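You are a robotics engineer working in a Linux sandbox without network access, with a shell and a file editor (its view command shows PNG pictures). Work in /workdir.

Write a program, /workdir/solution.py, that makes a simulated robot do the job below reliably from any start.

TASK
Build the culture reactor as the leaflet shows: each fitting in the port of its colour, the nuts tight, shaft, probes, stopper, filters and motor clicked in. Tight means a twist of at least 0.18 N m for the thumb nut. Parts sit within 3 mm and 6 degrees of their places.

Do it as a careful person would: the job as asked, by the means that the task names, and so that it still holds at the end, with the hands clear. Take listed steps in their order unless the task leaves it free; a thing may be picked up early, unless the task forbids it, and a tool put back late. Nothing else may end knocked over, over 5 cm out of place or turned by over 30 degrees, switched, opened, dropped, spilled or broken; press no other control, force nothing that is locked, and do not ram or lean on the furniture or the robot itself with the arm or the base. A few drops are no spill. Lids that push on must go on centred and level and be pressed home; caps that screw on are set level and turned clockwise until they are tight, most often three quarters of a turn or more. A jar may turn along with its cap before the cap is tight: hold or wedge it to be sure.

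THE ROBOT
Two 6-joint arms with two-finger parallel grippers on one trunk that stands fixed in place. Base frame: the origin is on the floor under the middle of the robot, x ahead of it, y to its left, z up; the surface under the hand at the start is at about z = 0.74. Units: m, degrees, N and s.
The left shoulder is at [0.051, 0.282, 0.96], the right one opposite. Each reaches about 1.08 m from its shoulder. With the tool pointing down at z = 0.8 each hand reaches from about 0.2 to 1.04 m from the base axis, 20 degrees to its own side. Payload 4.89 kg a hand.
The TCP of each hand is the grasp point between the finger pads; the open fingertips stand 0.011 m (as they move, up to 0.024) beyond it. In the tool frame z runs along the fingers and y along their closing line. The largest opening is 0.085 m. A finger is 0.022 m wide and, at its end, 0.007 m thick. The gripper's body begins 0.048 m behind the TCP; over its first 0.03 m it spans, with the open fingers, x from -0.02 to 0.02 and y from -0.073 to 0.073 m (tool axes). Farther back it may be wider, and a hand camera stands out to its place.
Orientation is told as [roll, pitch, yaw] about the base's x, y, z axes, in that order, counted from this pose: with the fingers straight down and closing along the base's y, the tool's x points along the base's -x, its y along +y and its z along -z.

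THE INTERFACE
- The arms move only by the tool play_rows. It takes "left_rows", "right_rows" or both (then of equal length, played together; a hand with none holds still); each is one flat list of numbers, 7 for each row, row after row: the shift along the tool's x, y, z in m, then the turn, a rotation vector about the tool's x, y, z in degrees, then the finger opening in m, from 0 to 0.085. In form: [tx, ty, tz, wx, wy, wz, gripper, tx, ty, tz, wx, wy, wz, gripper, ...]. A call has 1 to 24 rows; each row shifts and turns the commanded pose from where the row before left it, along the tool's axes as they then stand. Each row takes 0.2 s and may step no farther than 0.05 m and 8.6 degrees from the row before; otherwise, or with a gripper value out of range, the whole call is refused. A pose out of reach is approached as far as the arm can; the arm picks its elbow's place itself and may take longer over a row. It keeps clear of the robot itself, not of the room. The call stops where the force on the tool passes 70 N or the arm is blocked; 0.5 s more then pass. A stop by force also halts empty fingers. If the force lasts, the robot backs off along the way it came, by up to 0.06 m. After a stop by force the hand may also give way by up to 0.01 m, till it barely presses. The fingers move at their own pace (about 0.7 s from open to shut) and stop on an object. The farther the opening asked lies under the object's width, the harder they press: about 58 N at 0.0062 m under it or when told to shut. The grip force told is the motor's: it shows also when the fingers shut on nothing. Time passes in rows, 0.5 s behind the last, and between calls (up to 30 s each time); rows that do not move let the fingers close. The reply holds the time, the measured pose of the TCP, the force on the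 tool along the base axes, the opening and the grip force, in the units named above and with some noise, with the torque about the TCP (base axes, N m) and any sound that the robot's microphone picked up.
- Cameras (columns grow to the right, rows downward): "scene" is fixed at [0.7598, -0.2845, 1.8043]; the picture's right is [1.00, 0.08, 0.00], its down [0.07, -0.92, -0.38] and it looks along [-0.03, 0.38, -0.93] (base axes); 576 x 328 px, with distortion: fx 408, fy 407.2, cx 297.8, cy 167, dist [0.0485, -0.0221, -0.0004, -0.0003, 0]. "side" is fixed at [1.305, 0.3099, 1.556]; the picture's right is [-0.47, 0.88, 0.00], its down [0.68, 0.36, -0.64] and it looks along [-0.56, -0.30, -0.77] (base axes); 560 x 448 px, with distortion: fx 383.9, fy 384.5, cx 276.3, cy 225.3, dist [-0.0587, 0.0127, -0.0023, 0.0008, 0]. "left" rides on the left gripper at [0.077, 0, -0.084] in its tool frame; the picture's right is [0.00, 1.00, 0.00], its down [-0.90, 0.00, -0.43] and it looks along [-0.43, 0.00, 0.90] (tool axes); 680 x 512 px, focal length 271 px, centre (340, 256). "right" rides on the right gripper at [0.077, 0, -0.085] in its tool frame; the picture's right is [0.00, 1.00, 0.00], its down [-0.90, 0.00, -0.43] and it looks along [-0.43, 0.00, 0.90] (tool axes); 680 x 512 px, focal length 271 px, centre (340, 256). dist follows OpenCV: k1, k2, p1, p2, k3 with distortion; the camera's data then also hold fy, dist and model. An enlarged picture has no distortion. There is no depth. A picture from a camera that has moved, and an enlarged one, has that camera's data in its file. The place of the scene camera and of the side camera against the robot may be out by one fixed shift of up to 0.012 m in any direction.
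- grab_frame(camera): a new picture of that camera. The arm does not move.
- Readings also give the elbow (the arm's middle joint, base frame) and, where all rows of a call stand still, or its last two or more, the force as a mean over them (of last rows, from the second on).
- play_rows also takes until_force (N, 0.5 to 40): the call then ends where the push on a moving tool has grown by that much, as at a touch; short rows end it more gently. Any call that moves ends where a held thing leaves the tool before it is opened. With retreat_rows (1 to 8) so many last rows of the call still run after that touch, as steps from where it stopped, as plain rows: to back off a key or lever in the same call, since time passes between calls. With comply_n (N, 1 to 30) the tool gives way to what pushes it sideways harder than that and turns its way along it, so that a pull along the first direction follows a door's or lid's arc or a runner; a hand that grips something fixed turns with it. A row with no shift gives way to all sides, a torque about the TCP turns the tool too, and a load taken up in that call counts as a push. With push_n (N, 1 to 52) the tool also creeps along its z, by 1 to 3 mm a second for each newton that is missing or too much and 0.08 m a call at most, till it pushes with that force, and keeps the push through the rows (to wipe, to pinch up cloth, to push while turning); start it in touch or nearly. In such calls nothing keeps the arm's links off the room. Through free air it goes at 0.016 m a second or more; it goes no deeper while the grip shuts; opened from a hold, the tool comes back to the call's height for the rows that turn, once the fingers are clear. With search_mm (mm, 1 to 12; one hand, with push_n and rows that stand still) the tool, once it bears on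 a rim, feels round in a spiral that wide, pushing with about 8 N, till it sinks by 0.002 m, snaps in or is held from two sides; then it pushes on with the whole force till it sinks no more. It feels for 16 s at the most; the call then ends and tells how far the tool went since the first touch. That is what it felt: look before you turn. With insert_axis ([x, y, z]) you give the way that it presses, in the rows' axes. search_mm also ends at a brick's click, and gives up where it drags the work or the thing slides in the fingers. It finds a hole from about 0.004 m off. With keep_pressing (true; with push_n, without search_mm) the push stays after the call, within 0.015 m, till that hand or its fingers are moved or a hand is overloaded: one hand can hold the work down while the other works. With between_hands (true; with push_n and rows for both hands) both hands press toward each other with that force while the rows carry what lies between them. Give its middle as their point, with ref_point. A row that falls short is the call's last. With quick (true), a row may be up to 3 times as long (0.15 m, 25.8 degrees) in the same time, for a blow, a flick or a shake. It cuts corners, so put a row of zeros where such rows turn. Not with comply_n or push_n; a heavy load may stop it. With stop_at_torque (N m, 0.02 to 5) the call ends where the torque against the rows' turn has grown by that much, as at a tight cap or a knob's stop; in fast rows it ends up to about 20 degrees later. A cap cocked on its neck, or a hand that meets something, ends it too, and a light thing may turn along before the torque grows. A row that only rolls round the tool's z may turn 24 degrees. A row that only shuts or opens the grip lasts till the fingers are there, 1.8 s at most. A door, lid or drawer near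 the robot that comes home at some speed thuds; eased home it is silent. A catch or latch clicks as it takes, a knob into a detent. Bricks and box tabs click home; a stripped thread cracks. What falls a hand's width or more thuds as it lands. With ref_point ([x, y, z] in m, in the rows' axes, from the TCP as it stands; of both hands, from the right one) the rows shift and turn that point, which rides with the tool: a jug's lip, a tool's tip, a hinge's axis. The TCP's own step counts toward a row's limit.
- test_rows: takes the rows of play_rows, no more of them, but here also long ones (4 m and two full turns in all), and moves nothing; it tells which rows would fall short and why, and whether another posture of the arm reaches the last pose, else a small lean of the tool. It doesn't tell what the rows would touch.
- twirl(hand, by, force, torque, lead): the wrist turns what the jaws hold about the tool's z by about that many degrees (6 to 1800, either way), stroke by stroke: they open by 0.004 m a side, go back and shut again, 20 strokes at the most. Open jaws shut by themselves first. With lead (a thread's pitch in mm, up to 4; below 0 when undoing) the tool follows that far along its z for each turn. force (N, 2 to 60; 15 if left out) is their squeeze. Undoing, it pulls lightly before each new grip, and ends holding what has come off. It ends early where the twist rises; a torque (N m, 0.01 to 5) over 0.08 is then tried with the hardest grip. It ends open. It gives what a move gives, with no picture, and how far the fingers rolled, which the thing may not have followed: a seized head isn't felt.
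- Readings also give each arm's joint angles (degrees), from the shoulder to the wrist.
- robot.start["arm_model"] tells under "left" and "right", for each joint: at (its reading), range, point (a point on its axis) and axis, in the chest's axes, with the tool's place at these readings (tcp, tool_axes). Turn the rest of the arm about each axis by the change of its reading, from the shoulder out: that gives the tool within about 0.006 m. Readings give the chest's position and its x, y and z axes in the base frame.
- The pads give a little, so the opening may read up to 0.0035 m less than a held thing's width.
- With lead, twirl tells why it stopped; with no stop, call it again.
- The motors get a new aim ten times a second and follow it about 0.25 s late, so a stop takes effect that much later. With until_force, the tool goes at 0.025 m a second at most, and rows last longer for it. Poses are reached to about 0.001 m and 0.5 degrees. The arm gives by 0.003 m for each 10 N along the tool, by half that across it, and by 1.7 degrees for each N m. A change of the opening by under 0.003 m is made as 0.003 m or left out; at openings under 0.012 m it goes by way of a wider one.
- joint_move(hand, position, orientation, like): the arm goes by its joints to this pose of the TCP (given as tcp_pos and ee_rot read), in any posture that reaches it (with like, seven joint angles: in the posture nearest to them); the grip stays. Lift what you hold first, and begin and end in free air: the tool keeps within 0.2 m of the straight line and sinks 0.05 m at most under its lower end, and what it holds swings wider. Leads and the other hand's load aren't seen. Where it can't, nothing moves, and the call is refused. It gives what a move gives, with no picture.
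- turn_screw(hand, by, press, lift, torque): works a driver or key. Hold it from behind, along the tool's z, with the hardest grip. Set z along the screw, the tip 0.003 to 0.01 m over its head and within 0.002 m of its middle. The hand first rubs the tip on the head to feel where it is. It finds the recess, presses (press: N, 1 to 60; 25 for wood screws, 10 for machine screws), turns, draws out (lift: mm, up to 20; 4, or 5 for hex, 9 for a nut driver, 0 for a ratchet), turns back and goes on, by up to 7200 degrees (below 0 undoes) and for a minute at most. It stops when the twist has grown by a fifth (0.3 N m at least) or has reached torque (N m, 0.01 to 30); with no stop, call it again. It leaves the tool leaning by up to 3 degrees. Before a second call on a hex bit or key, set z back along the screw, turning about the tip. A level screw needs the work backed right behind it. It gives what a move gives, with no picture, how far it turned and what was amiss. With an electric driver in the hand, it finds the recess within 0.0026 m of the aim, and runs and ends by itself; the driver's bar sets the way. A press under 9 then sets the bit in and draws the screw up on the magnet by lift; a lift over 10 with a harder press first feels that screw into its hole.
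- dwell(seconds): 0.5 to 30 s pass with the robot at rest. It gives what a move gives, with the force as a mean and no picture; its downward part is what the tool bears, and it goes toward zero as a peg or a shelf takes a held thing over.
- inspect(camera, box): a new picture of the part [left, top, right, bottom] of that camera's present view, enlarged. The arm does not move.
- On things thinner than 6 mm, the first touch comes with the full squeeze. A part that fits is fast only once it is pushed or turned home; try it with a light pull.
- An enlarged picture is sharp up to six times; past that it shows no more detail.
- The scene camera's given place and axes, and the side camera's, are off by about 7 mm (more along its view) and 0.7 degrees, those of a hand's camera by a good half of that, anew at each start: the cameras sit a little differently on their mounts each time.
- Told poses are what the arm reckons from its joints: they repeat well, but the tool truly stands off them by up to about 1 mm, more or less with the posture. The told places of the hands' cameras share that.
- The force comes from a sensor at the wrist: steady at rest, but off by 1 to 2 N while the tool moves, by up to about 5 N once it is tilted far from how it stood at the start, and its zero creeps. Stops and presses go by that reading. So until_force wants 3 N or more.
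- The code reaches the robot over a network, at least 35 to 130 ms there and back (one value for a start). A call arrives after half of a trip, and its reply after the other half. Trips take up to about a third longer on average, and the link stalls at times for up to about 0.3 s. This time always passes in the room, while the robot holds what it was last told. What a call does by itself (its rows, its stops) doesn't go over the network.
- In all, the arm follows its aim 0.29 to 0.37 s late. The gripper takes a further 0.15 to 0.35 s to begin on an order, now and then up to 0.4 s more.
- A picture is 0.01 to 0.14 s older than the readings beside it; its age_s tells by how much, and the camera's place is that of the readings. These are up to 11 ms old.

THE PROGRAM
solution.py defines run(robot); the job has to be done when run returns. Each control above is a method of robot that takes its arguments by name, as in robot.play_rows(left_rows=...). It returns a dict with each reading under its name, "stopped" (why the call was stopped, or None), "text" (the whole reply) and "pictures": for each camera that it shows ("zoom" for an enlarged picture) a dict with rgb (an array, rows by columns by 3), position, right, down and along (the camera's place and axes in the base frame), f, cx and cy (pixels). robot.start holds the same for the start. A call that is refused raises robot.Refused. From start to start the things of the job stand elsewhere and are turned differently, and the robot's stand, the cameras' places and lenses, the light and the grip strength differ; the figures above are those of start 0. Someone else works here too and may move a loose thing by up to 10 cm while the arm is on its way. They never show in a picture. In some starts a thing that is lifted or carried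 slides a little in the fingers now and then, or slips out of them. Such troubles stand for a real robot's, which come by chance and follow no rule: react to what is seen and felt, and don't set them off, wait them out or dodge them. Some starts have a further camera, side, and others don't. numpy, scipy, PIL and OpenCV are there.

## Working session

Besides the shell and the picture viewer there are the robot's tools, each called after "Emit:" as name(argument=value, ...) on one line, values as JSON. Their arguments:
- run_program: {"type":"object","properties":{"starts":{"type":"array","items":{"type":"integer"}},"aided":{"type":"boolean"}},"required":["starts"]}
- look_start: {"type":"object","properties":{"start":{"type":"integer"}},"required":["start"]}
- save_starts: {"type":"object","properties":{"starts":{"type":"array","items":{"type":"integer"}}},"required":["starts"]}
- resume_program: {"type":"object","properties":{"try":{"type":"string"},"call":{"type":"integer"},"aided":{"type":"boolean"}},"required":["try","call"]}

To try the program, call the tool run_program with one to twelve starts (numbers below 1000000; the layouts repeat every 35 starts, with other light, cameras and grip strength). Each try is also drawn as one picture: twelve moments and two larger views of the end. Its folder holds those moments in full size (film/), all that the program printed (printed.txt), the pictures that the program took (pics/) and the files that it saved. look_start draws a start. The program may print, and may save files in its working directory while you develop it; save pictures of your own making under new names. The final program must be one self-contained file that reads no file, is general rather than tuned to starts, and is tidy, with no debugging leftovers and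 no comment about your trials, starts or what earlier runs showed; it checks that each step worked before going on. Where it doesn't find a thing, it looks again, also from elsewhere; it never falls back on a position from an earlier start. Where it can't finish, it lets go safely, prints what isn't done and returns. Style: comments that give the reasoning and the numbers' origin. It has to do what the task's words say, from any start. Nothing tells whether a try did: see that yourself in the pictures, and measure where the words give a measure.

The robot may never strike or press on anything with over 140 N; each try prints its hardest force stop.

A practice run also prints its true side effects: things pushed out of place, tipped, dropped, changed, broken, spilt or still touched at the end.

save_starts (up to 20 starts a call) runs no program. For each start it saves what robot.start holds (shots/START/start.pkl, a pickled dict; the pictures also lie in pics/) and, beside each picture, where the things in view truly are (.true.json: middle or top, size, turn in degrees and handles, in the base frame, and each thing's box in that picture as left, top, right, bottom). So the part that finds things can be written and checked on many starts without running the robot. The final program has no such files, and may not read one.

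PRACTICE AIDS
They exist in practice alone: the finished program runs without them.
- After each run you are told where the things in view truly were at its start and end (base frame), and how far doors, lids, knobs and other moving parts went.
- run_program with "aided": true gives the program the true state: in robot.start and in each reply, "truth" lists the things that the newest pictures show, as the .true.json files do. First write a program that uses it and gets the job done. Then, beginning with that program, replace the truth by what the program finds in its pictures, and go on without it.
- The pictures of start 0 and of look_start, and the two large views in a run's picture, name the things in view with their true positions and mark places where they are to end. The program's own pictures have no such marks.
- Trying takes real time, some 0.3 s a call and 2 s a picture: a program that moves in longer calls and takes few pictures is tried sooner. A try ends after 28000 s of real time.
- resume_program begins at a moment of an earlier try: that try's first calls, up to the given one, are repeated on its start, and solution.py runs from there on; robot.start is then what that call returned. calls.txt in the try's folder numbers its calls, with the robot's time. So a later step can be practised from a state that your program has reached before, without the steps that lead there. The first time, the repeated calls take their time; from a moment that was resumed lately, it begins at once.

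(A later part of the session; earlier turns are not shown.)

```bash
cd /workdir/dev; cat p5_survey.py
```

```text
from p4_arm import *


# ---------------------------------------------------------------- finding things on the bench

class Plan:
    """Several pictures laid over each other as seen from above. Only what lies at the chosen height coincides."""
    CELL = 3 * MM

    def __init__(self, views, low=(0.15, -0.65), high=(1.4, 0.7)):
        self.views, self.low = views, np.array(low[:2])
        self.size = tuple(int(n) for n in (np.array(high[:2]) - self.low) / self.CELL)
        self.chromas, self.layers = [view.chroma() for view in views], {}

    def laid(self, images, z):
        """The images, one for each view, on the level z, and where each of them reaches."""
        maps, masks = [], []
        for view, image in zip(self.views, images):
            lens = np.array([[view.f, 0, view.centre[0]], [0, view.f, view.centre[1]], [0, 0, 1]])
            level = np.array([[self.CELL, 0, self.low[0]], [0, self.CELL, self.low[1]], [0, 0, z], [0, 0, 1]])
            H = lens @ inverse(view.T)[:3] @ level
            ahead = np.add.outer(H[2, 1] * np.arange(self.size[1]), H[2, 0] * np.arange(self.size[0])) + H[2, 2] > 0
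            both = cv2.warpPerspective(np.dstack([image, np.ones(image.shape[:2], np.float32)]), H, self.size,
                                       flags=cv2.INTER_LINEAR | cv2.WARP_INVERSE_MAP)
            maps.append(both[..., :-1])
            masks.append((both[..., -1:] > 0.99) & ahead[..., None])
        return np.array(maps), np.array(masks)

    def mean(self, images, z):
        maps, masks = self.laid(images, z)
        return (maps * masks).sum(0) / np.maximum(masks.sum(0), min(2, len(maps))).astype(np.float32)

    def colour(self, name, z):
        """How much each place looks like that colour; 'bench' is any bluish, 'other' any other colour."""
        if (name, z) not in self.layers:
            if name in COLOURS:
                images = [np.exp(-((c - np.float32(COLOURS[name])) ** 2).sum(2) / 0.18) for c in self.chromas]
            else:
                blues = [c[..., 1] - c[..., 0] for c in self.chromas]  # the bench fills over a quarter of the pictures
                least = np.percentile([blue[::8, ::8] for blue in blues], 80) - 0.15
                images = [((blue > least) == (name == 'bench')).astype(np.float32) for blue in blues]
            self.layers[name, z] = self.mean([cv2.GaussianBlur(i, (0, 0), 1.5) for i in images], z)[..., 0]
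        return self.layers[name, z]

    def grain(self, z):
        """As View.grain, for edges that lie on that level."""
        if z not in self.layers:
            maps, masks = self.laid([view.blurred(0.9) for view in self.views], z)
            total, count = 0, 0
            for image, mask in zip(maps, masks):
                mask = cv2.erode(mask.astype(np.uint8), np.ones((3, 3)))[..., None]
                total, count = total + edge_grain(image, 0.05) * mask, count + mask
            self.layers[z] = cv2.GaussianBlur(total / np.maximum(count, 2).astype(np.float32), (0, 0), 0.7)
        return self.layers[z]

    def cell(self, point):
        return (np.asarray(point)[..., :2] - self.low) / self.CELL

    def point(self, cell):
        return np.asarray(cell) * self.CELL + self.low

    def hunt(self, marks, yaws, allowed):
        """The best place and turn for a pattern. `marks(yaw)` lists its (map, offset, weight)."""
        x, y, w, h = cv2.boundingRect(allowed.astype(np.uint8))
        best = -np.inf, None
        for yaw in yaws:
            score = np.zeros((h, w), np.float32)
            for layer, offset, weight in marks(yaw):
                middle = np.array([x + (w - 1) / 2, y + (h - 1) / 2]) + np.round(offset[:2] / self.CELL)
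                cv2.scaleAdd(cv2.getRectSubPix(layer, (w, h), middle), weight, score, score)
            _, top, _, (u, v) = cv2.minMaxLoc(score, allowed[y:y + h, x:x + w].astype(np.uint8))
            if top > best[0]:
                best = top, standing(*self.point((x + u, y + v)), yaw=yaw)
        return best[1]

    def hunt_colours(self, spots, yaws, allowed):
        def marks(yaw):
            return [(self.colour(colour, round(TABLE + p[2], 3)), turn(UP, yaw) @ p, 1 / len(spots)) for p, colour in spots]
        return self.hunt(marks, yaws, allowed)

    def hunt_outline(self, corners, z, yaws, allowed):
        """As above, for a polygon of edges on one level."""
        grain = cv2.split(self.grain(z))
        sides = list(zip(corners, np.roll(corners, -1, 0)))
        points = [(a + (b - a) * k, bearing(b - a) + 90) for a, b in sides
                  for k in np.linspace(0.1, 0.9, round(np.linalg.norm(b - a) / 0.012))]

        def marks(yaw):
            return [(grain[k], turn(UP, yaw)[:2, :2] @ p, heading(2 * (normal + yaw))[k] / len(points))
                    for p, normal in points for k in (0, 1)]
        return self.hunt(marks, yaws, allowed)

    def area(self, polygon, grown=0.0):
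        mask = np.zeros(self.size[::-1], np.uint8)
        cv2.fillConvexPoly(mask, cv2.convexHull(np.round(self.cell(polygon)).astype(np.int32)), 1)
        if grown > 0:
            return cv2.distanceTransform(1 - mask, cv2.DIST_L2, 3) * self.CELL <= grown
        return cv2.distanceTransform(mask, cv2.DIST_L2, 3) * self.CELL > -grown

    def bench(self):
        """The corners of the rectangle round the large bluish patches."""
        blue = cv2.morphologyEx((self.colour('bench', TABLE) > 0.6).astype(np.uint8), cv2.MORPH_OPEN, np.ones((7, 7)))
        patches, _ = cv2.findContours(blue, cv2.RETR_EXTERNAL, cv2.CHAIN_APPROX_SIMPLE)
        least = max(map(cv2.contourArea, patches)) / 12
        return self.point(cv2.boxPoints(cv2.minAreaRect(np.concatenate([p for p in patches if cv2.contourArea(p) > least]))))

    def clutter(self, known, allowed):
        """Places with edges that the known things do not account for, strongest first."""
        images = []
        for view in self.views:
            free = np.ones(view.rgb.shape[:2], np.uint8)
            hand = [apply(view.hand.T, piece) for piece in view.hand.shape.pieces]
            for points in hand + [apply(thing.T, thing.shape.skin) for thing in known]:
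                points = points[apply(inverse(view.T), points)[:, 2] > 0.03]
                if len(points):
                    cv2.fillConvexPoly(free, cv2.convexHull(view.project(points).astype(np.int32)), 0)
            free = cv2.erode(free, np.ones((11, 11))).astype(np.float32)
            detail = ((view.blurred(0.6) - view.blurred(2.4)) ** 2).sum(2)  # shadows are too soft to show in this
            images.append(np.dstack([free * detail / (detail + 0.1 + 10 * np.median(detail[::4, ::4])), free]))
        maps, masks = self.laid([cv2.GaussianBlur(image, (0, 0), 1.2) for image in images], TABLE + 0.012)
        edges, seen = cv2.split(cv2.GaussianBlur((maps * masks).sum(0), (0, 0), 8 * MM / self.CELL))
        density = edges / np.maximum(seen, min(1.5, len(maps)))
        floor = np.median(density[allowed & (seen > 0.5)]) if (allowed & (seen > 0.5)).any() else 0
        peaks = (density == cv2.dilate(density, np.ones((11, 11)))) & (density > floor + 0.2) & allowed
        v, u = np.nonzero(peaks)
        order = np.argsort(-density[v, u])
        return [self.point((u[k], v[k])) for k in order]


BIG = ('base', 'head plate', 'rack', 'leaflet', 'holder')


def rectangle(length, width):
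    return np.array([(-1, -1), (1, -1), (1, 1), (-1, 1)]) * [length / 2, width / 2]


def leaflet_spots():
    """Paper along the sheet's lower edge, bench before it and beside its ends."""
    along = np.linspace(-0.2, 0.2, 11)
    spots = [((x, 0.008, 0), 'other') for x in along] + [((x, -0.008, 0), 'bench') for x in along]
    for x, y in itertools.product((-1, 1), (0.02, 0.06, 0.1, 0.14)):
        spots += [((x * 0.2, y, 0), 'other'), ((x * 0.22, y, 0), 'bench')]
    return [(np.array(p), colour) for p, colour in spots]


def find_big_things(views, world):
    """Looks for the large things that are lost, with all that they carry."""
    plan = Plan(views)
    if world.bench is None:
        world.bench = plan.bench()
    side = bearing(world.bench[1] - world.bench[0])
    squarely = [side + quarter + skew for quarter in (0, 90, 180, 270) for skew in (-6, -3, 0, 3, 6)]
    free, found = plan.area(world.bench, -0.03), {}
    # Each is hunted by what stands out most, then turned and shifted till its outline fits.
    for name in sorted(BIG, key=lambda name: world.one(name).lost):
        thing = world.one(name)
        if thing.carrier:
            continue
        whole, others = world.whole(thing)
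        if thing.lost:
            spots = [spot for spot in whole.shape.spots if spot[1] != 'black']
            if name == 'leaflet':
                T, yaws, reach = plan.hunt_colours(leaflet_spots(), squarely, free), (-1.5, 0, 1.5), 12 * MM
            elif len(spots) < 12:
                low, high = thing.shape.box
                T = plan.hunt_outline(rectangle(*(high - low)[:2]), TABLE + high[2], range(0, 180, 4), free)
                yaws, reach = (-2, 0, 2, 178, 180, 182), 6 * MM
            else:
                T = plan.hunt_colours(spots, range(0, 360, 6), free)
                yaws, reach = (range(0, 360, 5), 2 * MM) if name == 'base' else ((-4, 0, 4), 6 * MM)
            near = [view for view in views if view.inside(view.project(apply(T, whole.shape.ball[0])))]
            others = [t for t in others if not t.lost]
            whole.T = best_poses(whole, spins(T, yaws), near, others, shift_grid(reach, 2 * MM), 2 * MM)[0]
            world.move(thing, whole.T)
            found[thing], thing.lost = whole, False
        free[plan.area(apply(whole.T, whole.shape.skin), 0.01)] = False
    arms = list({view.arm for view in views if not view.arm.calibrated})
    reaches = (6 * MM, 4 * MM, 2.5 * MM, 1.5 * MM, 1 * MM)
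    refine({whole: freedom(5 * MM, yaw=3) for whole in found.values()}, views, [], reaches, arms)
    for thing, whole in found.items():
        world.move(thing, whole.T)


def resting_poses(kind, usual):
    """The part's poses on the bench at the origin: as the kit is laid out, or any way it may fall."""
    poses, step = [], next(a for a in (15, 10, 6, 4) if math.radians(a) * kind.shape.ball[1] < 6 * MM or a == 4)
    for rest in kind.rests:
        tilt = angle(rest[:3, 2], UP)
        if not usual or abs(tilt - kind.tilt) < 5:
            period = 360 if 5 < tilt < 175 else kind.period or step
            poses += [standing(0, 0, yaw=yaw) @ rest for yaw in range(0, period, step)]
    return poses


def nearest_views(views, point, others, count):
    """The views that show the point best."""
    def shows(view):
        return view.inside(view.project(point), 0.025 / view.pixel(point)) and view.unhidden(point[None], others)[0]
    return sorted(filter(shows, views), key=lambda view: angle(view.T[:3, 3] - point, UP))[:count]


def fit_part(name, poses, views, others, reach):
    """The part in the best of the poses, shifted by up to `reach`, and how much speaks for it: the length of
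    its outline, times what its agreement has over that of a wrong part on the same spot."""
    model, trials = Thing(name, KINDS[name].shape, poses[0]), []
    for T in best_poses(model, poses, views, others, shift_grid(reach, 1.5 * MM), 1.2 * MM)[:len(poses) // 8 + 1]:
        thing = model.moved(T)
        refine({thing: freedom(2 * MM, yaw=6)}, views, others, (2 * MM, 1 * MM))
        score, length = agreement(thing, views, others, tolerance=0.6 * MM)
        trials.append((thing, (score[0] - 0.25) * math.sqrt(length)))
    return max(trials, key=lambda trial: trial[1])


def find_small_parts(views, world, usual):
    """Looks for the small parts that are lost: on the bench, in the holder and where they last were. Those that
    fit best are taken first, so that the hub of an impeller is not taken for the sleeve."""
    wanted = [t for t in world.things if t.lost]
    known, plan, trials = [t for t in world.things[1:] if not t.lost], Plan(views), []

    def attempt(name, poses, point, reach, carrier=None):
        thing, gain = fit_part(name, poses, nearest_views(views, point, known, 3), known, reach)
        trials.append((gain, thing, carrier))
    for point in plan.clutter(known, plan.area(world.bench, -0.012))[:30]:
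        for name in {t.name for t in wanted}:
            poses = [shifted(T, (*point, 0)) for T in resting_poses(KINDS[name], usual)]
            attempt(name, poses, np.array([*point, TABLE + 0.012]), max(16 * MM, KINDS[name].length / 2))
    for thing in wanted:
        attempt(thing.name, [thing.T], thing.middle + thing.shape.ball[1] * UP, 3 * MM, thing.carrier)
    if any(t.name == 'filter' for t in wanted):
        for x, _ in HOLDER_HOLES:
            T = world.one('holder').T @ pose(np.array([x, 0, HOLDER_TOP - 10]) * MM)  # on its cone, 10 mm from its end
            attempt('filter', [T], T[:3, 3] + 0.03 * UP, 3 * MM, world.one('holder'))
    found = []
    for gain, seen, carrier in sorted(trials, key=lambda trial: -trial[0]):
        thing = next((t for t in wanted if t.lost and t.name == seen.name), None)
        apart = all(other.shape.distance(apply(inverse(other.T), seen.middle[None]), 0.01)[0] > 8 * MM for other in found)
        if gain > 0.03 and thing and apart:
            thing.T, thing.carrier, thing.lost = seen.T, carrier, False
            found.append(thing)
            log('  found', thing.name, mm(thing.middle), 'tilt %.0f gain %.3f' % (angle(thing.T[:3, 2], UP), gain))  # dev
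```

```bash
cd /workdir/dev; cat p6_hand.py
```

```text
from p5_survey import *


# ---------------------------------------------------------------- handling one part

PAD = 11 * MM  # half a finger's width
ALL_ROUND = range(0, 360, 10)
LEANS = (0, 12, 22, 30, 38, 45, 52, 60, 75, 90, 105, 120)  # between the fingers and the part's axis
SLACK, RELEASE = 9 * MM, 7 * MM  # how much wider than the part the fingers are when they come and when they leave
HOVER = 30 * MM  # how high over its seat's mouth a part waits while it is looked at
FINE = (1.2 * MM, 0.6 * MM, 0.3 * MM)  # distances over which edges are sought in close pictures
TWIST = 0.18  # N m: what the task calls tight
PRESENT = 0.3  # least agreement of a part that is really there; a bare bench gives about 0.1


class Seat:
    """Where a part belongs: its pose in the host's frame (no host: the bench), how far it slides in, and how
    far short of the end the hand lets go of it."""

    def __init__(self, host, local, depth=0, short=0):
        self.host, self.local, self.depth, self.short = host, local, depth * MM, short * MM

    @property
    def T(self):
        return self.host.T @ self.local if self.host else self.local

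    @property
    def mouth(self):
        return self.T[:3, 3] + self.depth * UP


def grasps(thing, steepest):
    """Poses of the hand in the part's frame, those most nearly along its axis first, and the part's frames to
    try them in: all round if it stands, else those that have the hand more or less on top."""
    kind, lows, flip = thing.kind, thing.kind.lows, np.eye(4)
    lying = 25 < thing.tilt < 155
    frames = spins(thing.T, bearing(-thing.T[2, :3]) + np.array([0, -8, 8, -15, 15, -22, 22, -30, 30]) if lying else ALL_ROUND)
    if thing.tilt >= 155:  # on its head, it is taken from the other end
        lows, flip = [5 * MM], pose(kind.length * UP, turn((0, 1, 0), 180))
    closed = hand_shape(round(kind.width / MM) + 1)
    for lean, low in itertools.product(LEANS, lows):
        sin, cos = math.sin(math.radians(lean)), abs(math.cos(math.radians(lean)))
        # How far the pads' leading corner passes the axis. On a lying part the tips have to stay off the bench,
        # and a shallow grasp lets the hand roll toward one finger.
        passes = [PAD * cos + 12 * MM * sin]
        if lying:
            spare = apply(frames[0], (12 * MM * sin, 0, low + PAD * sin))[2] - TABLE - 2 * MM
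            spare -= PAD * abs(math.cos(math.radians(lean - thing.tilt + 90)))
            deepest = passes[0] + min(spare, 0) / math.sin(math.radians(thing.tilt))
            passes = [deepest, 2.5 * MM] if deepest > 4 * MM else [deepest] if deepest > 2 * MM else []
        for beyond, axes in itertools.product(passes, [hand_axes(180, -lean), hand_axes(0, lean)][:2 if lean else 1]):
            grasp = flip @ pose((beyond - PAD * cos, 0, low + PAD * sin) - tip_length(kind.width) * axes[:, 2], axes)
            if angle(grasp[:3, 2], -UP) < steepest + 1 and closed.distance(apply(inverse(grasp), kind.shape.skin), MM).min() > 0:
                yield frames, grasp


def way_out(thing):
    """How far a part must be lifted straight up: 40 mm off the bench, and 125 out of a hole and past its neighbours."""
    return 0.125 if thing.name in RACK and thing.tilt < 25 or thing.T[2, 3] > TABLE + 0.04 else 0.04


class Hand(Arm):
    def __init__(self, *basics):
        super().__init__(*basics)
        self.shunned = []  # poses in which the hand failed to take a part

    # ---- choosing grasps

    def stances(self, frames, grasp, opening, rise, thing, point=None, least=TIGHT):
        """Those of the part's frames in which the hand can take up the grasp and rise from it, best first:
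        with more room, a free sight of the point, and less turning of the wrist."""
        if not len(frames):
            return
        poses = frames @ grasp
        joints, able = self.linkage.joints(poses)
        able &= self.linkage.joints(raised(poses, rise))[1] & (poses[:, 2, 2] < -0.45)
        for T in self.shunned:
            able &= (np.abs(poses - T)[:, :3] > [0.25, 0.25, 0.25, 0.01]).any((1, 2))
        if not able.any():
            return
        frames, poses, joints = frames[able], poses[able], joints[able]
        room = self.room(poses, opening, [thing])
        merit = np.minimum(room, 8 * MM) - 0.5 * MM * np.abs(joints[:, 5] - self.linkage.joints(self.aim)[0][0, 5])
        merit -= 1 * MM * (np.abs(joints[:, 5]) > 2.7) + 1 * MM * (joints[:, 2] < 0.35)  # near the joints' ends
        if point is not None:
            merit += 3 * MM * self.sees(raised(poses, rise), point, [thing])
        for k in np.argsort(-merit):
            if room[k] > least and self.open_above(poses[k], opening, [thing], least):
                yield frames[k]

    def stance(self, *conditions, **more):
        return next(self.stances(*conditions, **more), None)

    def takes(self, thing, steepest=180):
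        """The grasps in which the hand can take the part from where it is."""
        for frames, grasp in grasps(thing, steepest):
            starts = self.stances(frames, grasp, thing.kind.width + SLACK, way_out(thing), thing, thing.middle)
            for frame in itertools.islice(starts, None if thing.kind.keyed else 1):
                yield inverse(thing.T) @ frame @ grasp

    def puts(self, thing, grasp, seat, least=TIGHT):
        """The part's frame at the seat in which the hand can best let go of it, or None."""
        frames = spins(raised(seat.T, seat.short), [0] if thing.kind.keyed else ALL_ROUND)
        rise = seat.depth - seat.short + HOVER
        return self.stance(frames, grasp, thing.kind.width + RELEASE, rise, thing, seat.mouth, least)

    def plan(self, thing, seat, steepest):
        """A grasp that serves both where the part is and at the seat, or None."""
        return next((grasp for grasp in self.takes(thing, steepest) if self.puts(thing, grasp, seat) is not None), None)

    # ---- taking a part

    def miss(self, thing, why):
        """Gives up on the part's place, and on that of the rack or holder that it stood in."""
        thing.lost = True
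        if thing.carrier:
            thing.carrier.lost = True
        raise Trouble(why)

    def fit(self, thing, views, poses, reach):
        """Fits a part that rests somewhere to close pictures, and gives it with its agreement. It may lean a little
        where it stands in a hole."""
        others = self.world.apart_from(thing)
        seen = fit_part(thing.name, poses, views, others, reach)[0]
        refine({seen: freedom(2 * MM, 0.2 * MM, 3, 0.7 if thing.carrier else 0)}, views, others, FINE)
        return seen, agreement(seen, views[-1:], others)[0][0]

    def accept(self, thing, seen, score, view):
        log('fit', thing.name, mm(seen.middle), 'by', mm(seen.middle - thing.middle), 'tilt %.1f' % seen.tilt, 'agree %.2f' % score, (seen, view))  # dev
        if score < PRESENT:
            self.miss(thing, f'the {thing.name} is not where it was')
        thing.T = seen.T

    def examine(self, thing):
        """Measures the part from above, and gives the picture. End-on, a rod looks much like the hole that it
        stands in, so it is seen from a slant."""
        radius = thing.shape.ball[1]
        view = self.peer(thing, thing.middle, radius + 14 * MM, radius + 0.16, slant=30 if thing.carrier else 10)
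        yaws = (-4, 0, 4) if thing.kind.keyed or thing.tilt > 25 else range(0, thing.kind.period or 1, 15)
        poses = [pose(thing.middle, turn(UP, yaw)) @ pose(-thing.middle) @ thing.T for yaw in yaws]
        seen, score = self.fit(thing, [view], poses, (6 if thing.carrier else 12) * MM)
        if not thing.carrier and not thing.kind.keyed:  # from close by, it may plainly rest in another way than thought
            poses = [shifted(T, thing.middle * (1, 1, 0)) for T in resting_poses(thing.kind, usual=False)]
            seen, score = max((seen, score), self.fit(thing, [view], poses, 12 * MM), key=lambda fit: fit[1] + 0.1 * (fit[0] is seen))
        self.accept(thing, seen, score, view)
        return view

    def pick(self, thing, grasp, view):
        kind = thing.kind
        self.shunned.append(thing.T @ grasp)
        self.go(raised(thing.T @ grasp, 0.04), grip=kind.width + SLACK)
        views = [view, self.look(thing.middle, thing.shape.ball[1] + 6 * MM)]
        self.accept(thing, *self.fit(thing, views, [thing.T], 3 * MM), views[1])
        if any(self.steer(raised(thing.T @ grasp, height), until_force=7) for height in (12 * MM, 0)):
            self.rise(0.04)
            self.miss(thing, f'the fingers met something on their way to the {thing.name}')
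        self.move(grip=0, still=2)
        log('grip', mm(self.opening), dm(thing.T @ grasp, self.at), self.force)  # dev
        if abs(self.opening - kind.width + 1 * MM) > 2 * MM:  # the pads give by about a millimetre
            self.move(grip=kind.width + SLACK, still=1)
            self.rise(0.04)
            self.miss(thing, f'the fingers did not close on the {thing.name} as they should')
        # The pads centre the part between them and lay its axis along their faces.
        hold = inverse(self.at) @ thing.T
        square = Rotation.align_vectors([hold[:3, 2] * (1, 0, 1)], [hold[:3, 2]])[0].as_matrix()
        rotation = square @ hold[:3, :3]
        self.hold = pose(apply(hold, kind.touched) * (1, 0, 1) - rotation @ kind.touched, rotation)
        self.held, thing.carrier = thing, None
        self.shunned.clear()
        self.rise(way_out(thing))

    # ---- putting it in

    def study_hold(self):
        """Measures how the part sits in the fingers. One picture tells little of its distance from the camera, so
        the part is taken to be near where it was gripped, unless it has plainly slid or swung: tells which."""
        thing, others, kind = self.held, self.world.apart_from(self.held), self.held.kind
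        view = self.look(thing.middle, thing.shape.ball[1] + 8 * MM)
        (x, y, z), pivot = self.at[:3, :3].T, apply(thing.T, kind.touched)
        across = np.cross(y, thing.T[:3, 2])

        def best(T, shifts, tolerance):
            """The larger a change, the more clearly it has to show: by 0.005 for each degree or mm."""
            way = np.linalg.norm(apply(T, kind.touched) + shifts - pivot, axis=1) / MM
            scores = agreement(thing.moved(T), [view], others, shifts, tolerance)[0]
            scores -= 0.005 * (angle(T[:3, 2], thing.T[:3, 2]) + way)
            return scores.max(), shifted(T, shifts[scores.argmax()])

        def fitted(T, slide, swing):
            trial = thing.moved(T)
            columns = [[*shift, 0, 0, 0] for shift in (slide * x, 0.4 * MM * y, slide * z)]
            columns += [[*np.cross(w, trial.middle - pivot), *w] for w in np.radians([swing * y, swing * across, 3 * T[:3, 2]])]
            refine({trial: np.array(columns).T}, [view], others, FINE)
            return best(trial.T, np.zeros((1, 3)), 0.4 * MM)
        step = math.degrees(1.4 * MM / thing.shape.ball[1])
        slides = shift_grid(0.01, 0.8 * MM, x, z)
        spun = spins(thing.T, np.arange(-24, 25, round(2 * step)) if kind.period else [0])
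        if kind.keyed:  # too many turns to try each with every swing
            spun = [thing.T, max(spun, key=lambda T: best(T, slides, 1.2 * MM)[0])]
        trials = [best(pose(pivot, turn(y, swing) @ turn(across, roll)) @ pose(-pivot) @ T, slides, 0.6 * MM)
                  for swing in np.arange(-16, 16, step) for roll in (-step, 0, step) for T in spun]
        slid = max((fitted(T, 2 * MM, 4) for _, T in sorted(trials, key=lambda trial: -trial[0])[:8]), key=lambda fit: fit[0])
        kept = fitted(thing.T, 0.4 * MM, 1.5)
        changed = slid[0] > kept[0] + 0.06
        log('hold', '%.2f' % kept[0], dm(thing.T, kept[1]), 'SLID' if changed else 'slid', '%.2f' % slid[0], dm(thing.T, slid[1]), (thing.moved((slid if changed else kept)[1]), view))  # dev
        thing.T = (slid if changed else kept)[1]
        self.hold = inverse(self.at) @ thing.T
        return changed

    def sight(self, seat):
        """Corrects the host's place by what shows round the mouth of the seat, from the posture in which the
        part goes in; the arm's own errors are then the same in the picture and in the move."""
        host, others = self.world.whole(seat.host)
        view = self.look(seat.mouth, max(0.028, 1.3 * self.held.shape.box[1, 0]))
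        refine({host: freedom(1.5 * MM, yaw=0.3)}, [view], others, (2 * MM, *FINE))
        score, length = agreement(host, [view], others)
        log('sight', host.name, dm(seat.host.T, host.T), 'agree %.2f of %.0f' % (score[0], length / MM), (host, view))  # dev
        if score[0] > PRESENT:
            self.world.move(seat.host, host.T)
        elif length > 0.03:  # with less than that in view, the picture tells nothing either way
            self.world.one('rack' if seat.host.name == 'rack' else 'base').lost = True
            raise Trouble(f'the {host.name} is not where it was')

    def place(self, seat):
        """Takes the held part to the seat and slides it in as far as a light push goes. Gives its turn there."""
        thing = self.held

        def above(height):
            return raised(seat.T @ spin @ inverse(self.hold), height)

        def gap():
            return thing.T[2, 3] - seat.T[2, 3] - seat.short
        for _ in range(2):
            frame = self.puts(thing, inverse(self.hold), seat, least=0.5 * MM)
            if frame is None:
                raise Trouble(f'the {thing.name} cannot be put in as it is held')
            spin = inverse(raised(seat.T, seat.short)) @ frame
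            self.go(above(seat.depth + HOVER))
            if not self.study_hold():
                break
        if seat.host:
            self.sight(seat)
        self.heard = ''
        for height in (seat.depth + 12 * MM, seat.depth + 3 * MM, seat.short - 2.5 * MM):
            stopped = self.steer(above(height), until_force=6)
            log('  down', mm(height), dm(above(0), self.at), self.force, stopped and 'STOP', self.heard)  # dev
            if stopped:
                break
        if seat.host and gap() > 4 * MM:
            self.push(8, search_mm=3.5)
            log('  SEARCH', dm(above(0), self.at), self.force, self.heard)  # dev
        if gap() > 4 * MM and not self.clicked():
            self.rise(seat.depth - seat.short + HOVER - gap())
            raise Trouble(f'the {thing.name} did not go in')
        return spin

    def push(self, newtons, path=(), **options):
        """Pushes straight down, then eases off: the arm gives by 0.3 mm a newton, so its aim is that much too deep."""
        down = [float(value) for value in -self.aim[2, :3]]
        if not self.play(path, still=0 if len(path) else 8, push_n=newtons, insert_axis=down, **options):
            log('    pushed', self.force)  # dev
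            self.aim = raised(self.at, -0.3 * MM * newtons)
            self.play([self.at])

    def release(self, seat, spin):
        thing, self.held = self.held, None
        self.move(grip=thing.kind.width + RELEASE, still=1)
        thing.T, thing.carrier = seat.T @ spin, seat.host
        self.rise(0.045)

    def clicked(self):
        return 'snap' in self.heard or 'click' in self.heard

    def press(self, thing):
        """Presses on the part's top with shut fingertips, harder each time, till it clicks. Push fits take up
        to 45 N by the task's description."""
        grasp = pose((0, 0, thing.kind.length + tip_length(0)), FINGERS_DOWN)
        frame = self.stance(spins(thing.T, ALL_ROUND), grasp, 0, 0.02, thing)
        if frame is None:
            raise Trouble(f'the top of the {thing.name} cannot be reached')
        top = frame @ grasp
        self.go(raised(top, 0.02), grip=0)
        self.steer(raised(top, 8 * MM))
        self.steer(raised(top, -3 * MM), until_force=5)
        log('  touch', dm(top, self.at), self.force, self.heard)  # dev
        for newtons in (20, 35, 50):
            if not self.clicked():
                self.push(newtons)
                log('  press', newtons, dm(top, self.at), self.force, self.heard)  # dev
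        self.rise(0.03)
        self.move(grip=thing.kind.width + RELEASE, still=1)

    def confirm(self, thing, seat):
        """Makes sure by a picture, if need be by a second one from the side, that the part sits in its seat."""
        top, radius = apply(thing.T, (0, 0, thing.kind.length - 8 * MM)), max(0.025, 1.2 * thing.shape.box[1, 0])
        others = self.world.apart_from(thing)
        shifts = np.arange(-2 * MM, seat.depth + 2 * MM, 0.5 * MM)[:, None] * UP
        poses, views = spins(thing.T, range(0, thing.kind.period % 360 or 1, 10)), [self.look(top, radius)]
        for second in (False, True):
            if second:
                views.append(self.peer(thing, top, radius, 0.16, bearing(-self.aim[:3, 0]) + 90, slant=30))
            seen = thing.moved(best_poses(thing, poses, views, others, shifts, 0.6 * MM)[0])
            refine({seen: freedom(0.5 * MM, 1 * MM, 2, 0.5)}, views, others, FINE)
            there, high = agreement(seen, views, others)[0][0] > PRESENT, seen.T[2, 3] - seat.T[2, 3]
            log('confirm', thing.name, mm(seen.T[:3, 3] - seat.T[:3, 3]), 'agree %.2f' % agreement(seen, views, others)[0][0], (seen, views[-1]))  # dev
            if there and high < 2.5 * MM:
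                return
        if there:
            thing.T, thing.carrier = seen.T, None
            raise Trouble(f'the {thing.name} sits {high / MM:.0f} mm too high')
        thing.lost = True
        raise Trouble(f'the {thing.name} is not in its seat')

    # ---- the nuts and the base

    def tighten(self, nut):
        """Screws the nut down in strokes of the wrist, with the tool's axis on the stud."""
        grasp = pose((0, 0, 7 * MM + tip_length(nut.kind.width)), FINGERS_DOWN)
        opening = nut.kind.width + 8 * MM
        start = nut.T @ grasp
        roll = math.degrees(self.linkage.joints(start)[0][0, 5])
        sweep = spins(start, roll + np.arange(-156, 157, 12))  # clockwise, from one end of the joint to the other
        clear = self.linkage.joints(sweep)[1] & (self.room(sweep, opening, [nut, nut.carrier]) > TIGHT)
        runs = [list(run) for free, run in itertools.groupby(range(len(sweep)), lambda k: clear[k]) if free]
        sweep = sweep[max(runs, key=len, default=[])]
        if len(sweep) < 5:
            raise Trouble('there is no room to turn the thumb nut')
        self.go(raised(sweep[0], 0.025), grip=opening)
        if any(self.steer(raised(sweep[0], height), until_force=7) for height in (12 * MM, 0)):
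            self.rise(0.04)
            raise Trouble('the fingers met something on their way to the thumb nut')
        sweep = spins(self.aim, 12 * np.arange(len(sweep)))

        def reached():
            return np.abs(sweep[:, :3, 0] - self.aim[:3, 0]).sum(1).argmin()
        # Fast strokes run it down till it drags on the gasket. From there it is turned step by step, till the
        # twist has twice read half as much again as what counts as tight.
        snug, proofs = False, 0
        for _ in range(math.ceil(9 * 360 / 12 / (len(sweep) - 1))):  # the thread is 6 turns long
            idle = self.torque[2]
            self.move(grip=0, still=1)
            snug = snug or self.play(sweep[1:], degrees=23.9, stop_at_torque=0.1)
            twists = []  # dev
            for T in sweep[reached() + 1:]:
                self.move([T], degrees=23.9, still=3)
                proofs += self.torque[2] - idle > 1.5 * TWIST
                twists.append('%.2f' % (self.torque[2] - idle))  # dev
                if proofs == 2:
                    break
            log('  stroke', len(sweep), mm(self.opening), dm(nut.T @ grasp, self.at)[0], *twists)  # dev
            self.move(grip=opening, still=1)
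            if proofs == 2:
                break
            self.move(sweep[:reached()][::-1], degrees=23.9, still=2)
        self.rise(0.04)
        if proofs < 2:
            raise Trouble('the thumb nut did not get tight')

    def drag(self, base, shift):
        """Slides the base over the bench by its vessel's wall, at its leading side so that it does not swing round."""
        wall, opening = (VESSEL_OUTSIDE + VESSEL_INSIDE) / 2 * MM, 22 * MM
        grips = [(frame, pose((wall, 0, VESSEL_TOP * MM), hand_axes(yaw))) for frame in spins(base.T, ALL_ROUND) for yaw in (90, -90)]
        for frame, grasp in sorted(grips, key=lambda grip: -grip[0][:3, 0] @ shift):
            ends = (frame, None), (shifted(frame, shift), base)
            if all(self.stance(end[None], grasp, opening, 0.04, ignore) is not None for end, ignore in ends):
                break
        else:
            raise Trouble('the base cannot be gripped')
        self.go(raised(frame @ grasp, 0.04), grip=opening)
        if any(self.steer(raised(frame @ grasp, height), until_force=7) for height in (0.026, 0)):
            self.rise(0.04)
            self.miss(base, 'the fingers met something on their way to the base')
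        self.move(grip=0, still=2)
        before = self.at[:3, 3]
        self.play([shifted(self.aim, shift)], step=0.005, until_force=35)  # it slides at about 13 N
        log('drag', mm(shift), mm(self.at[:3, 3] - before), mm(self.opening), self.force)  # dev
        self.world.move(base, shifted(base.T, (self.at[:3, 3] - before) * (1, 1, 0)))
        self.aim = self.at
        self.move(grip=opening, still=3)
        self.rise(0.04)

    def pull(self, plate, shift):
        """Slides the head plate over the bench with shut fingertips pressed on its leading edge, which is some
        60 mm nearer than its boss. Tells whether there was a way to."""
        edge = apply(plate.T, PLATE_TOP * MM * UP) + 0.056 * unit(shift)
        for lean, side in itertools.product(LEANS[:8], (1, -1)):
            axes = hand_axes(90 - 90 * side, lean * side)
            grasp = pose(PAD * math.sin(math.radians(lean)) * UP - tip_length(0) * axes[:, 2], axes)
            for frame in self.stances(spins(pose(edge), ALL_ROUND), grasp, 0, 0.02, plate):
                path = line(frame @ grasp, shifted(frame @ grasp, shift))
                if self.linkage.reaches(path) and self.room(path, 0, [plate]).min() > TIGHT and self.open_above(path[-1], 0, [plate]):
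                    self.go(raised(frame @ grasp, 0.02), grip=0)
                    self.steer(raised(frame @ grasp, 8 * MM))
                    self.steer(raised(frame @ grasp, -3 * MM), until_force=5)
                    self.push(12, [shifted(self.aim, shift)], step=0.005)  # four times the plate's weight
                    self.rise(0.03)
                    plate.lost = True
                    return True
        return False
```

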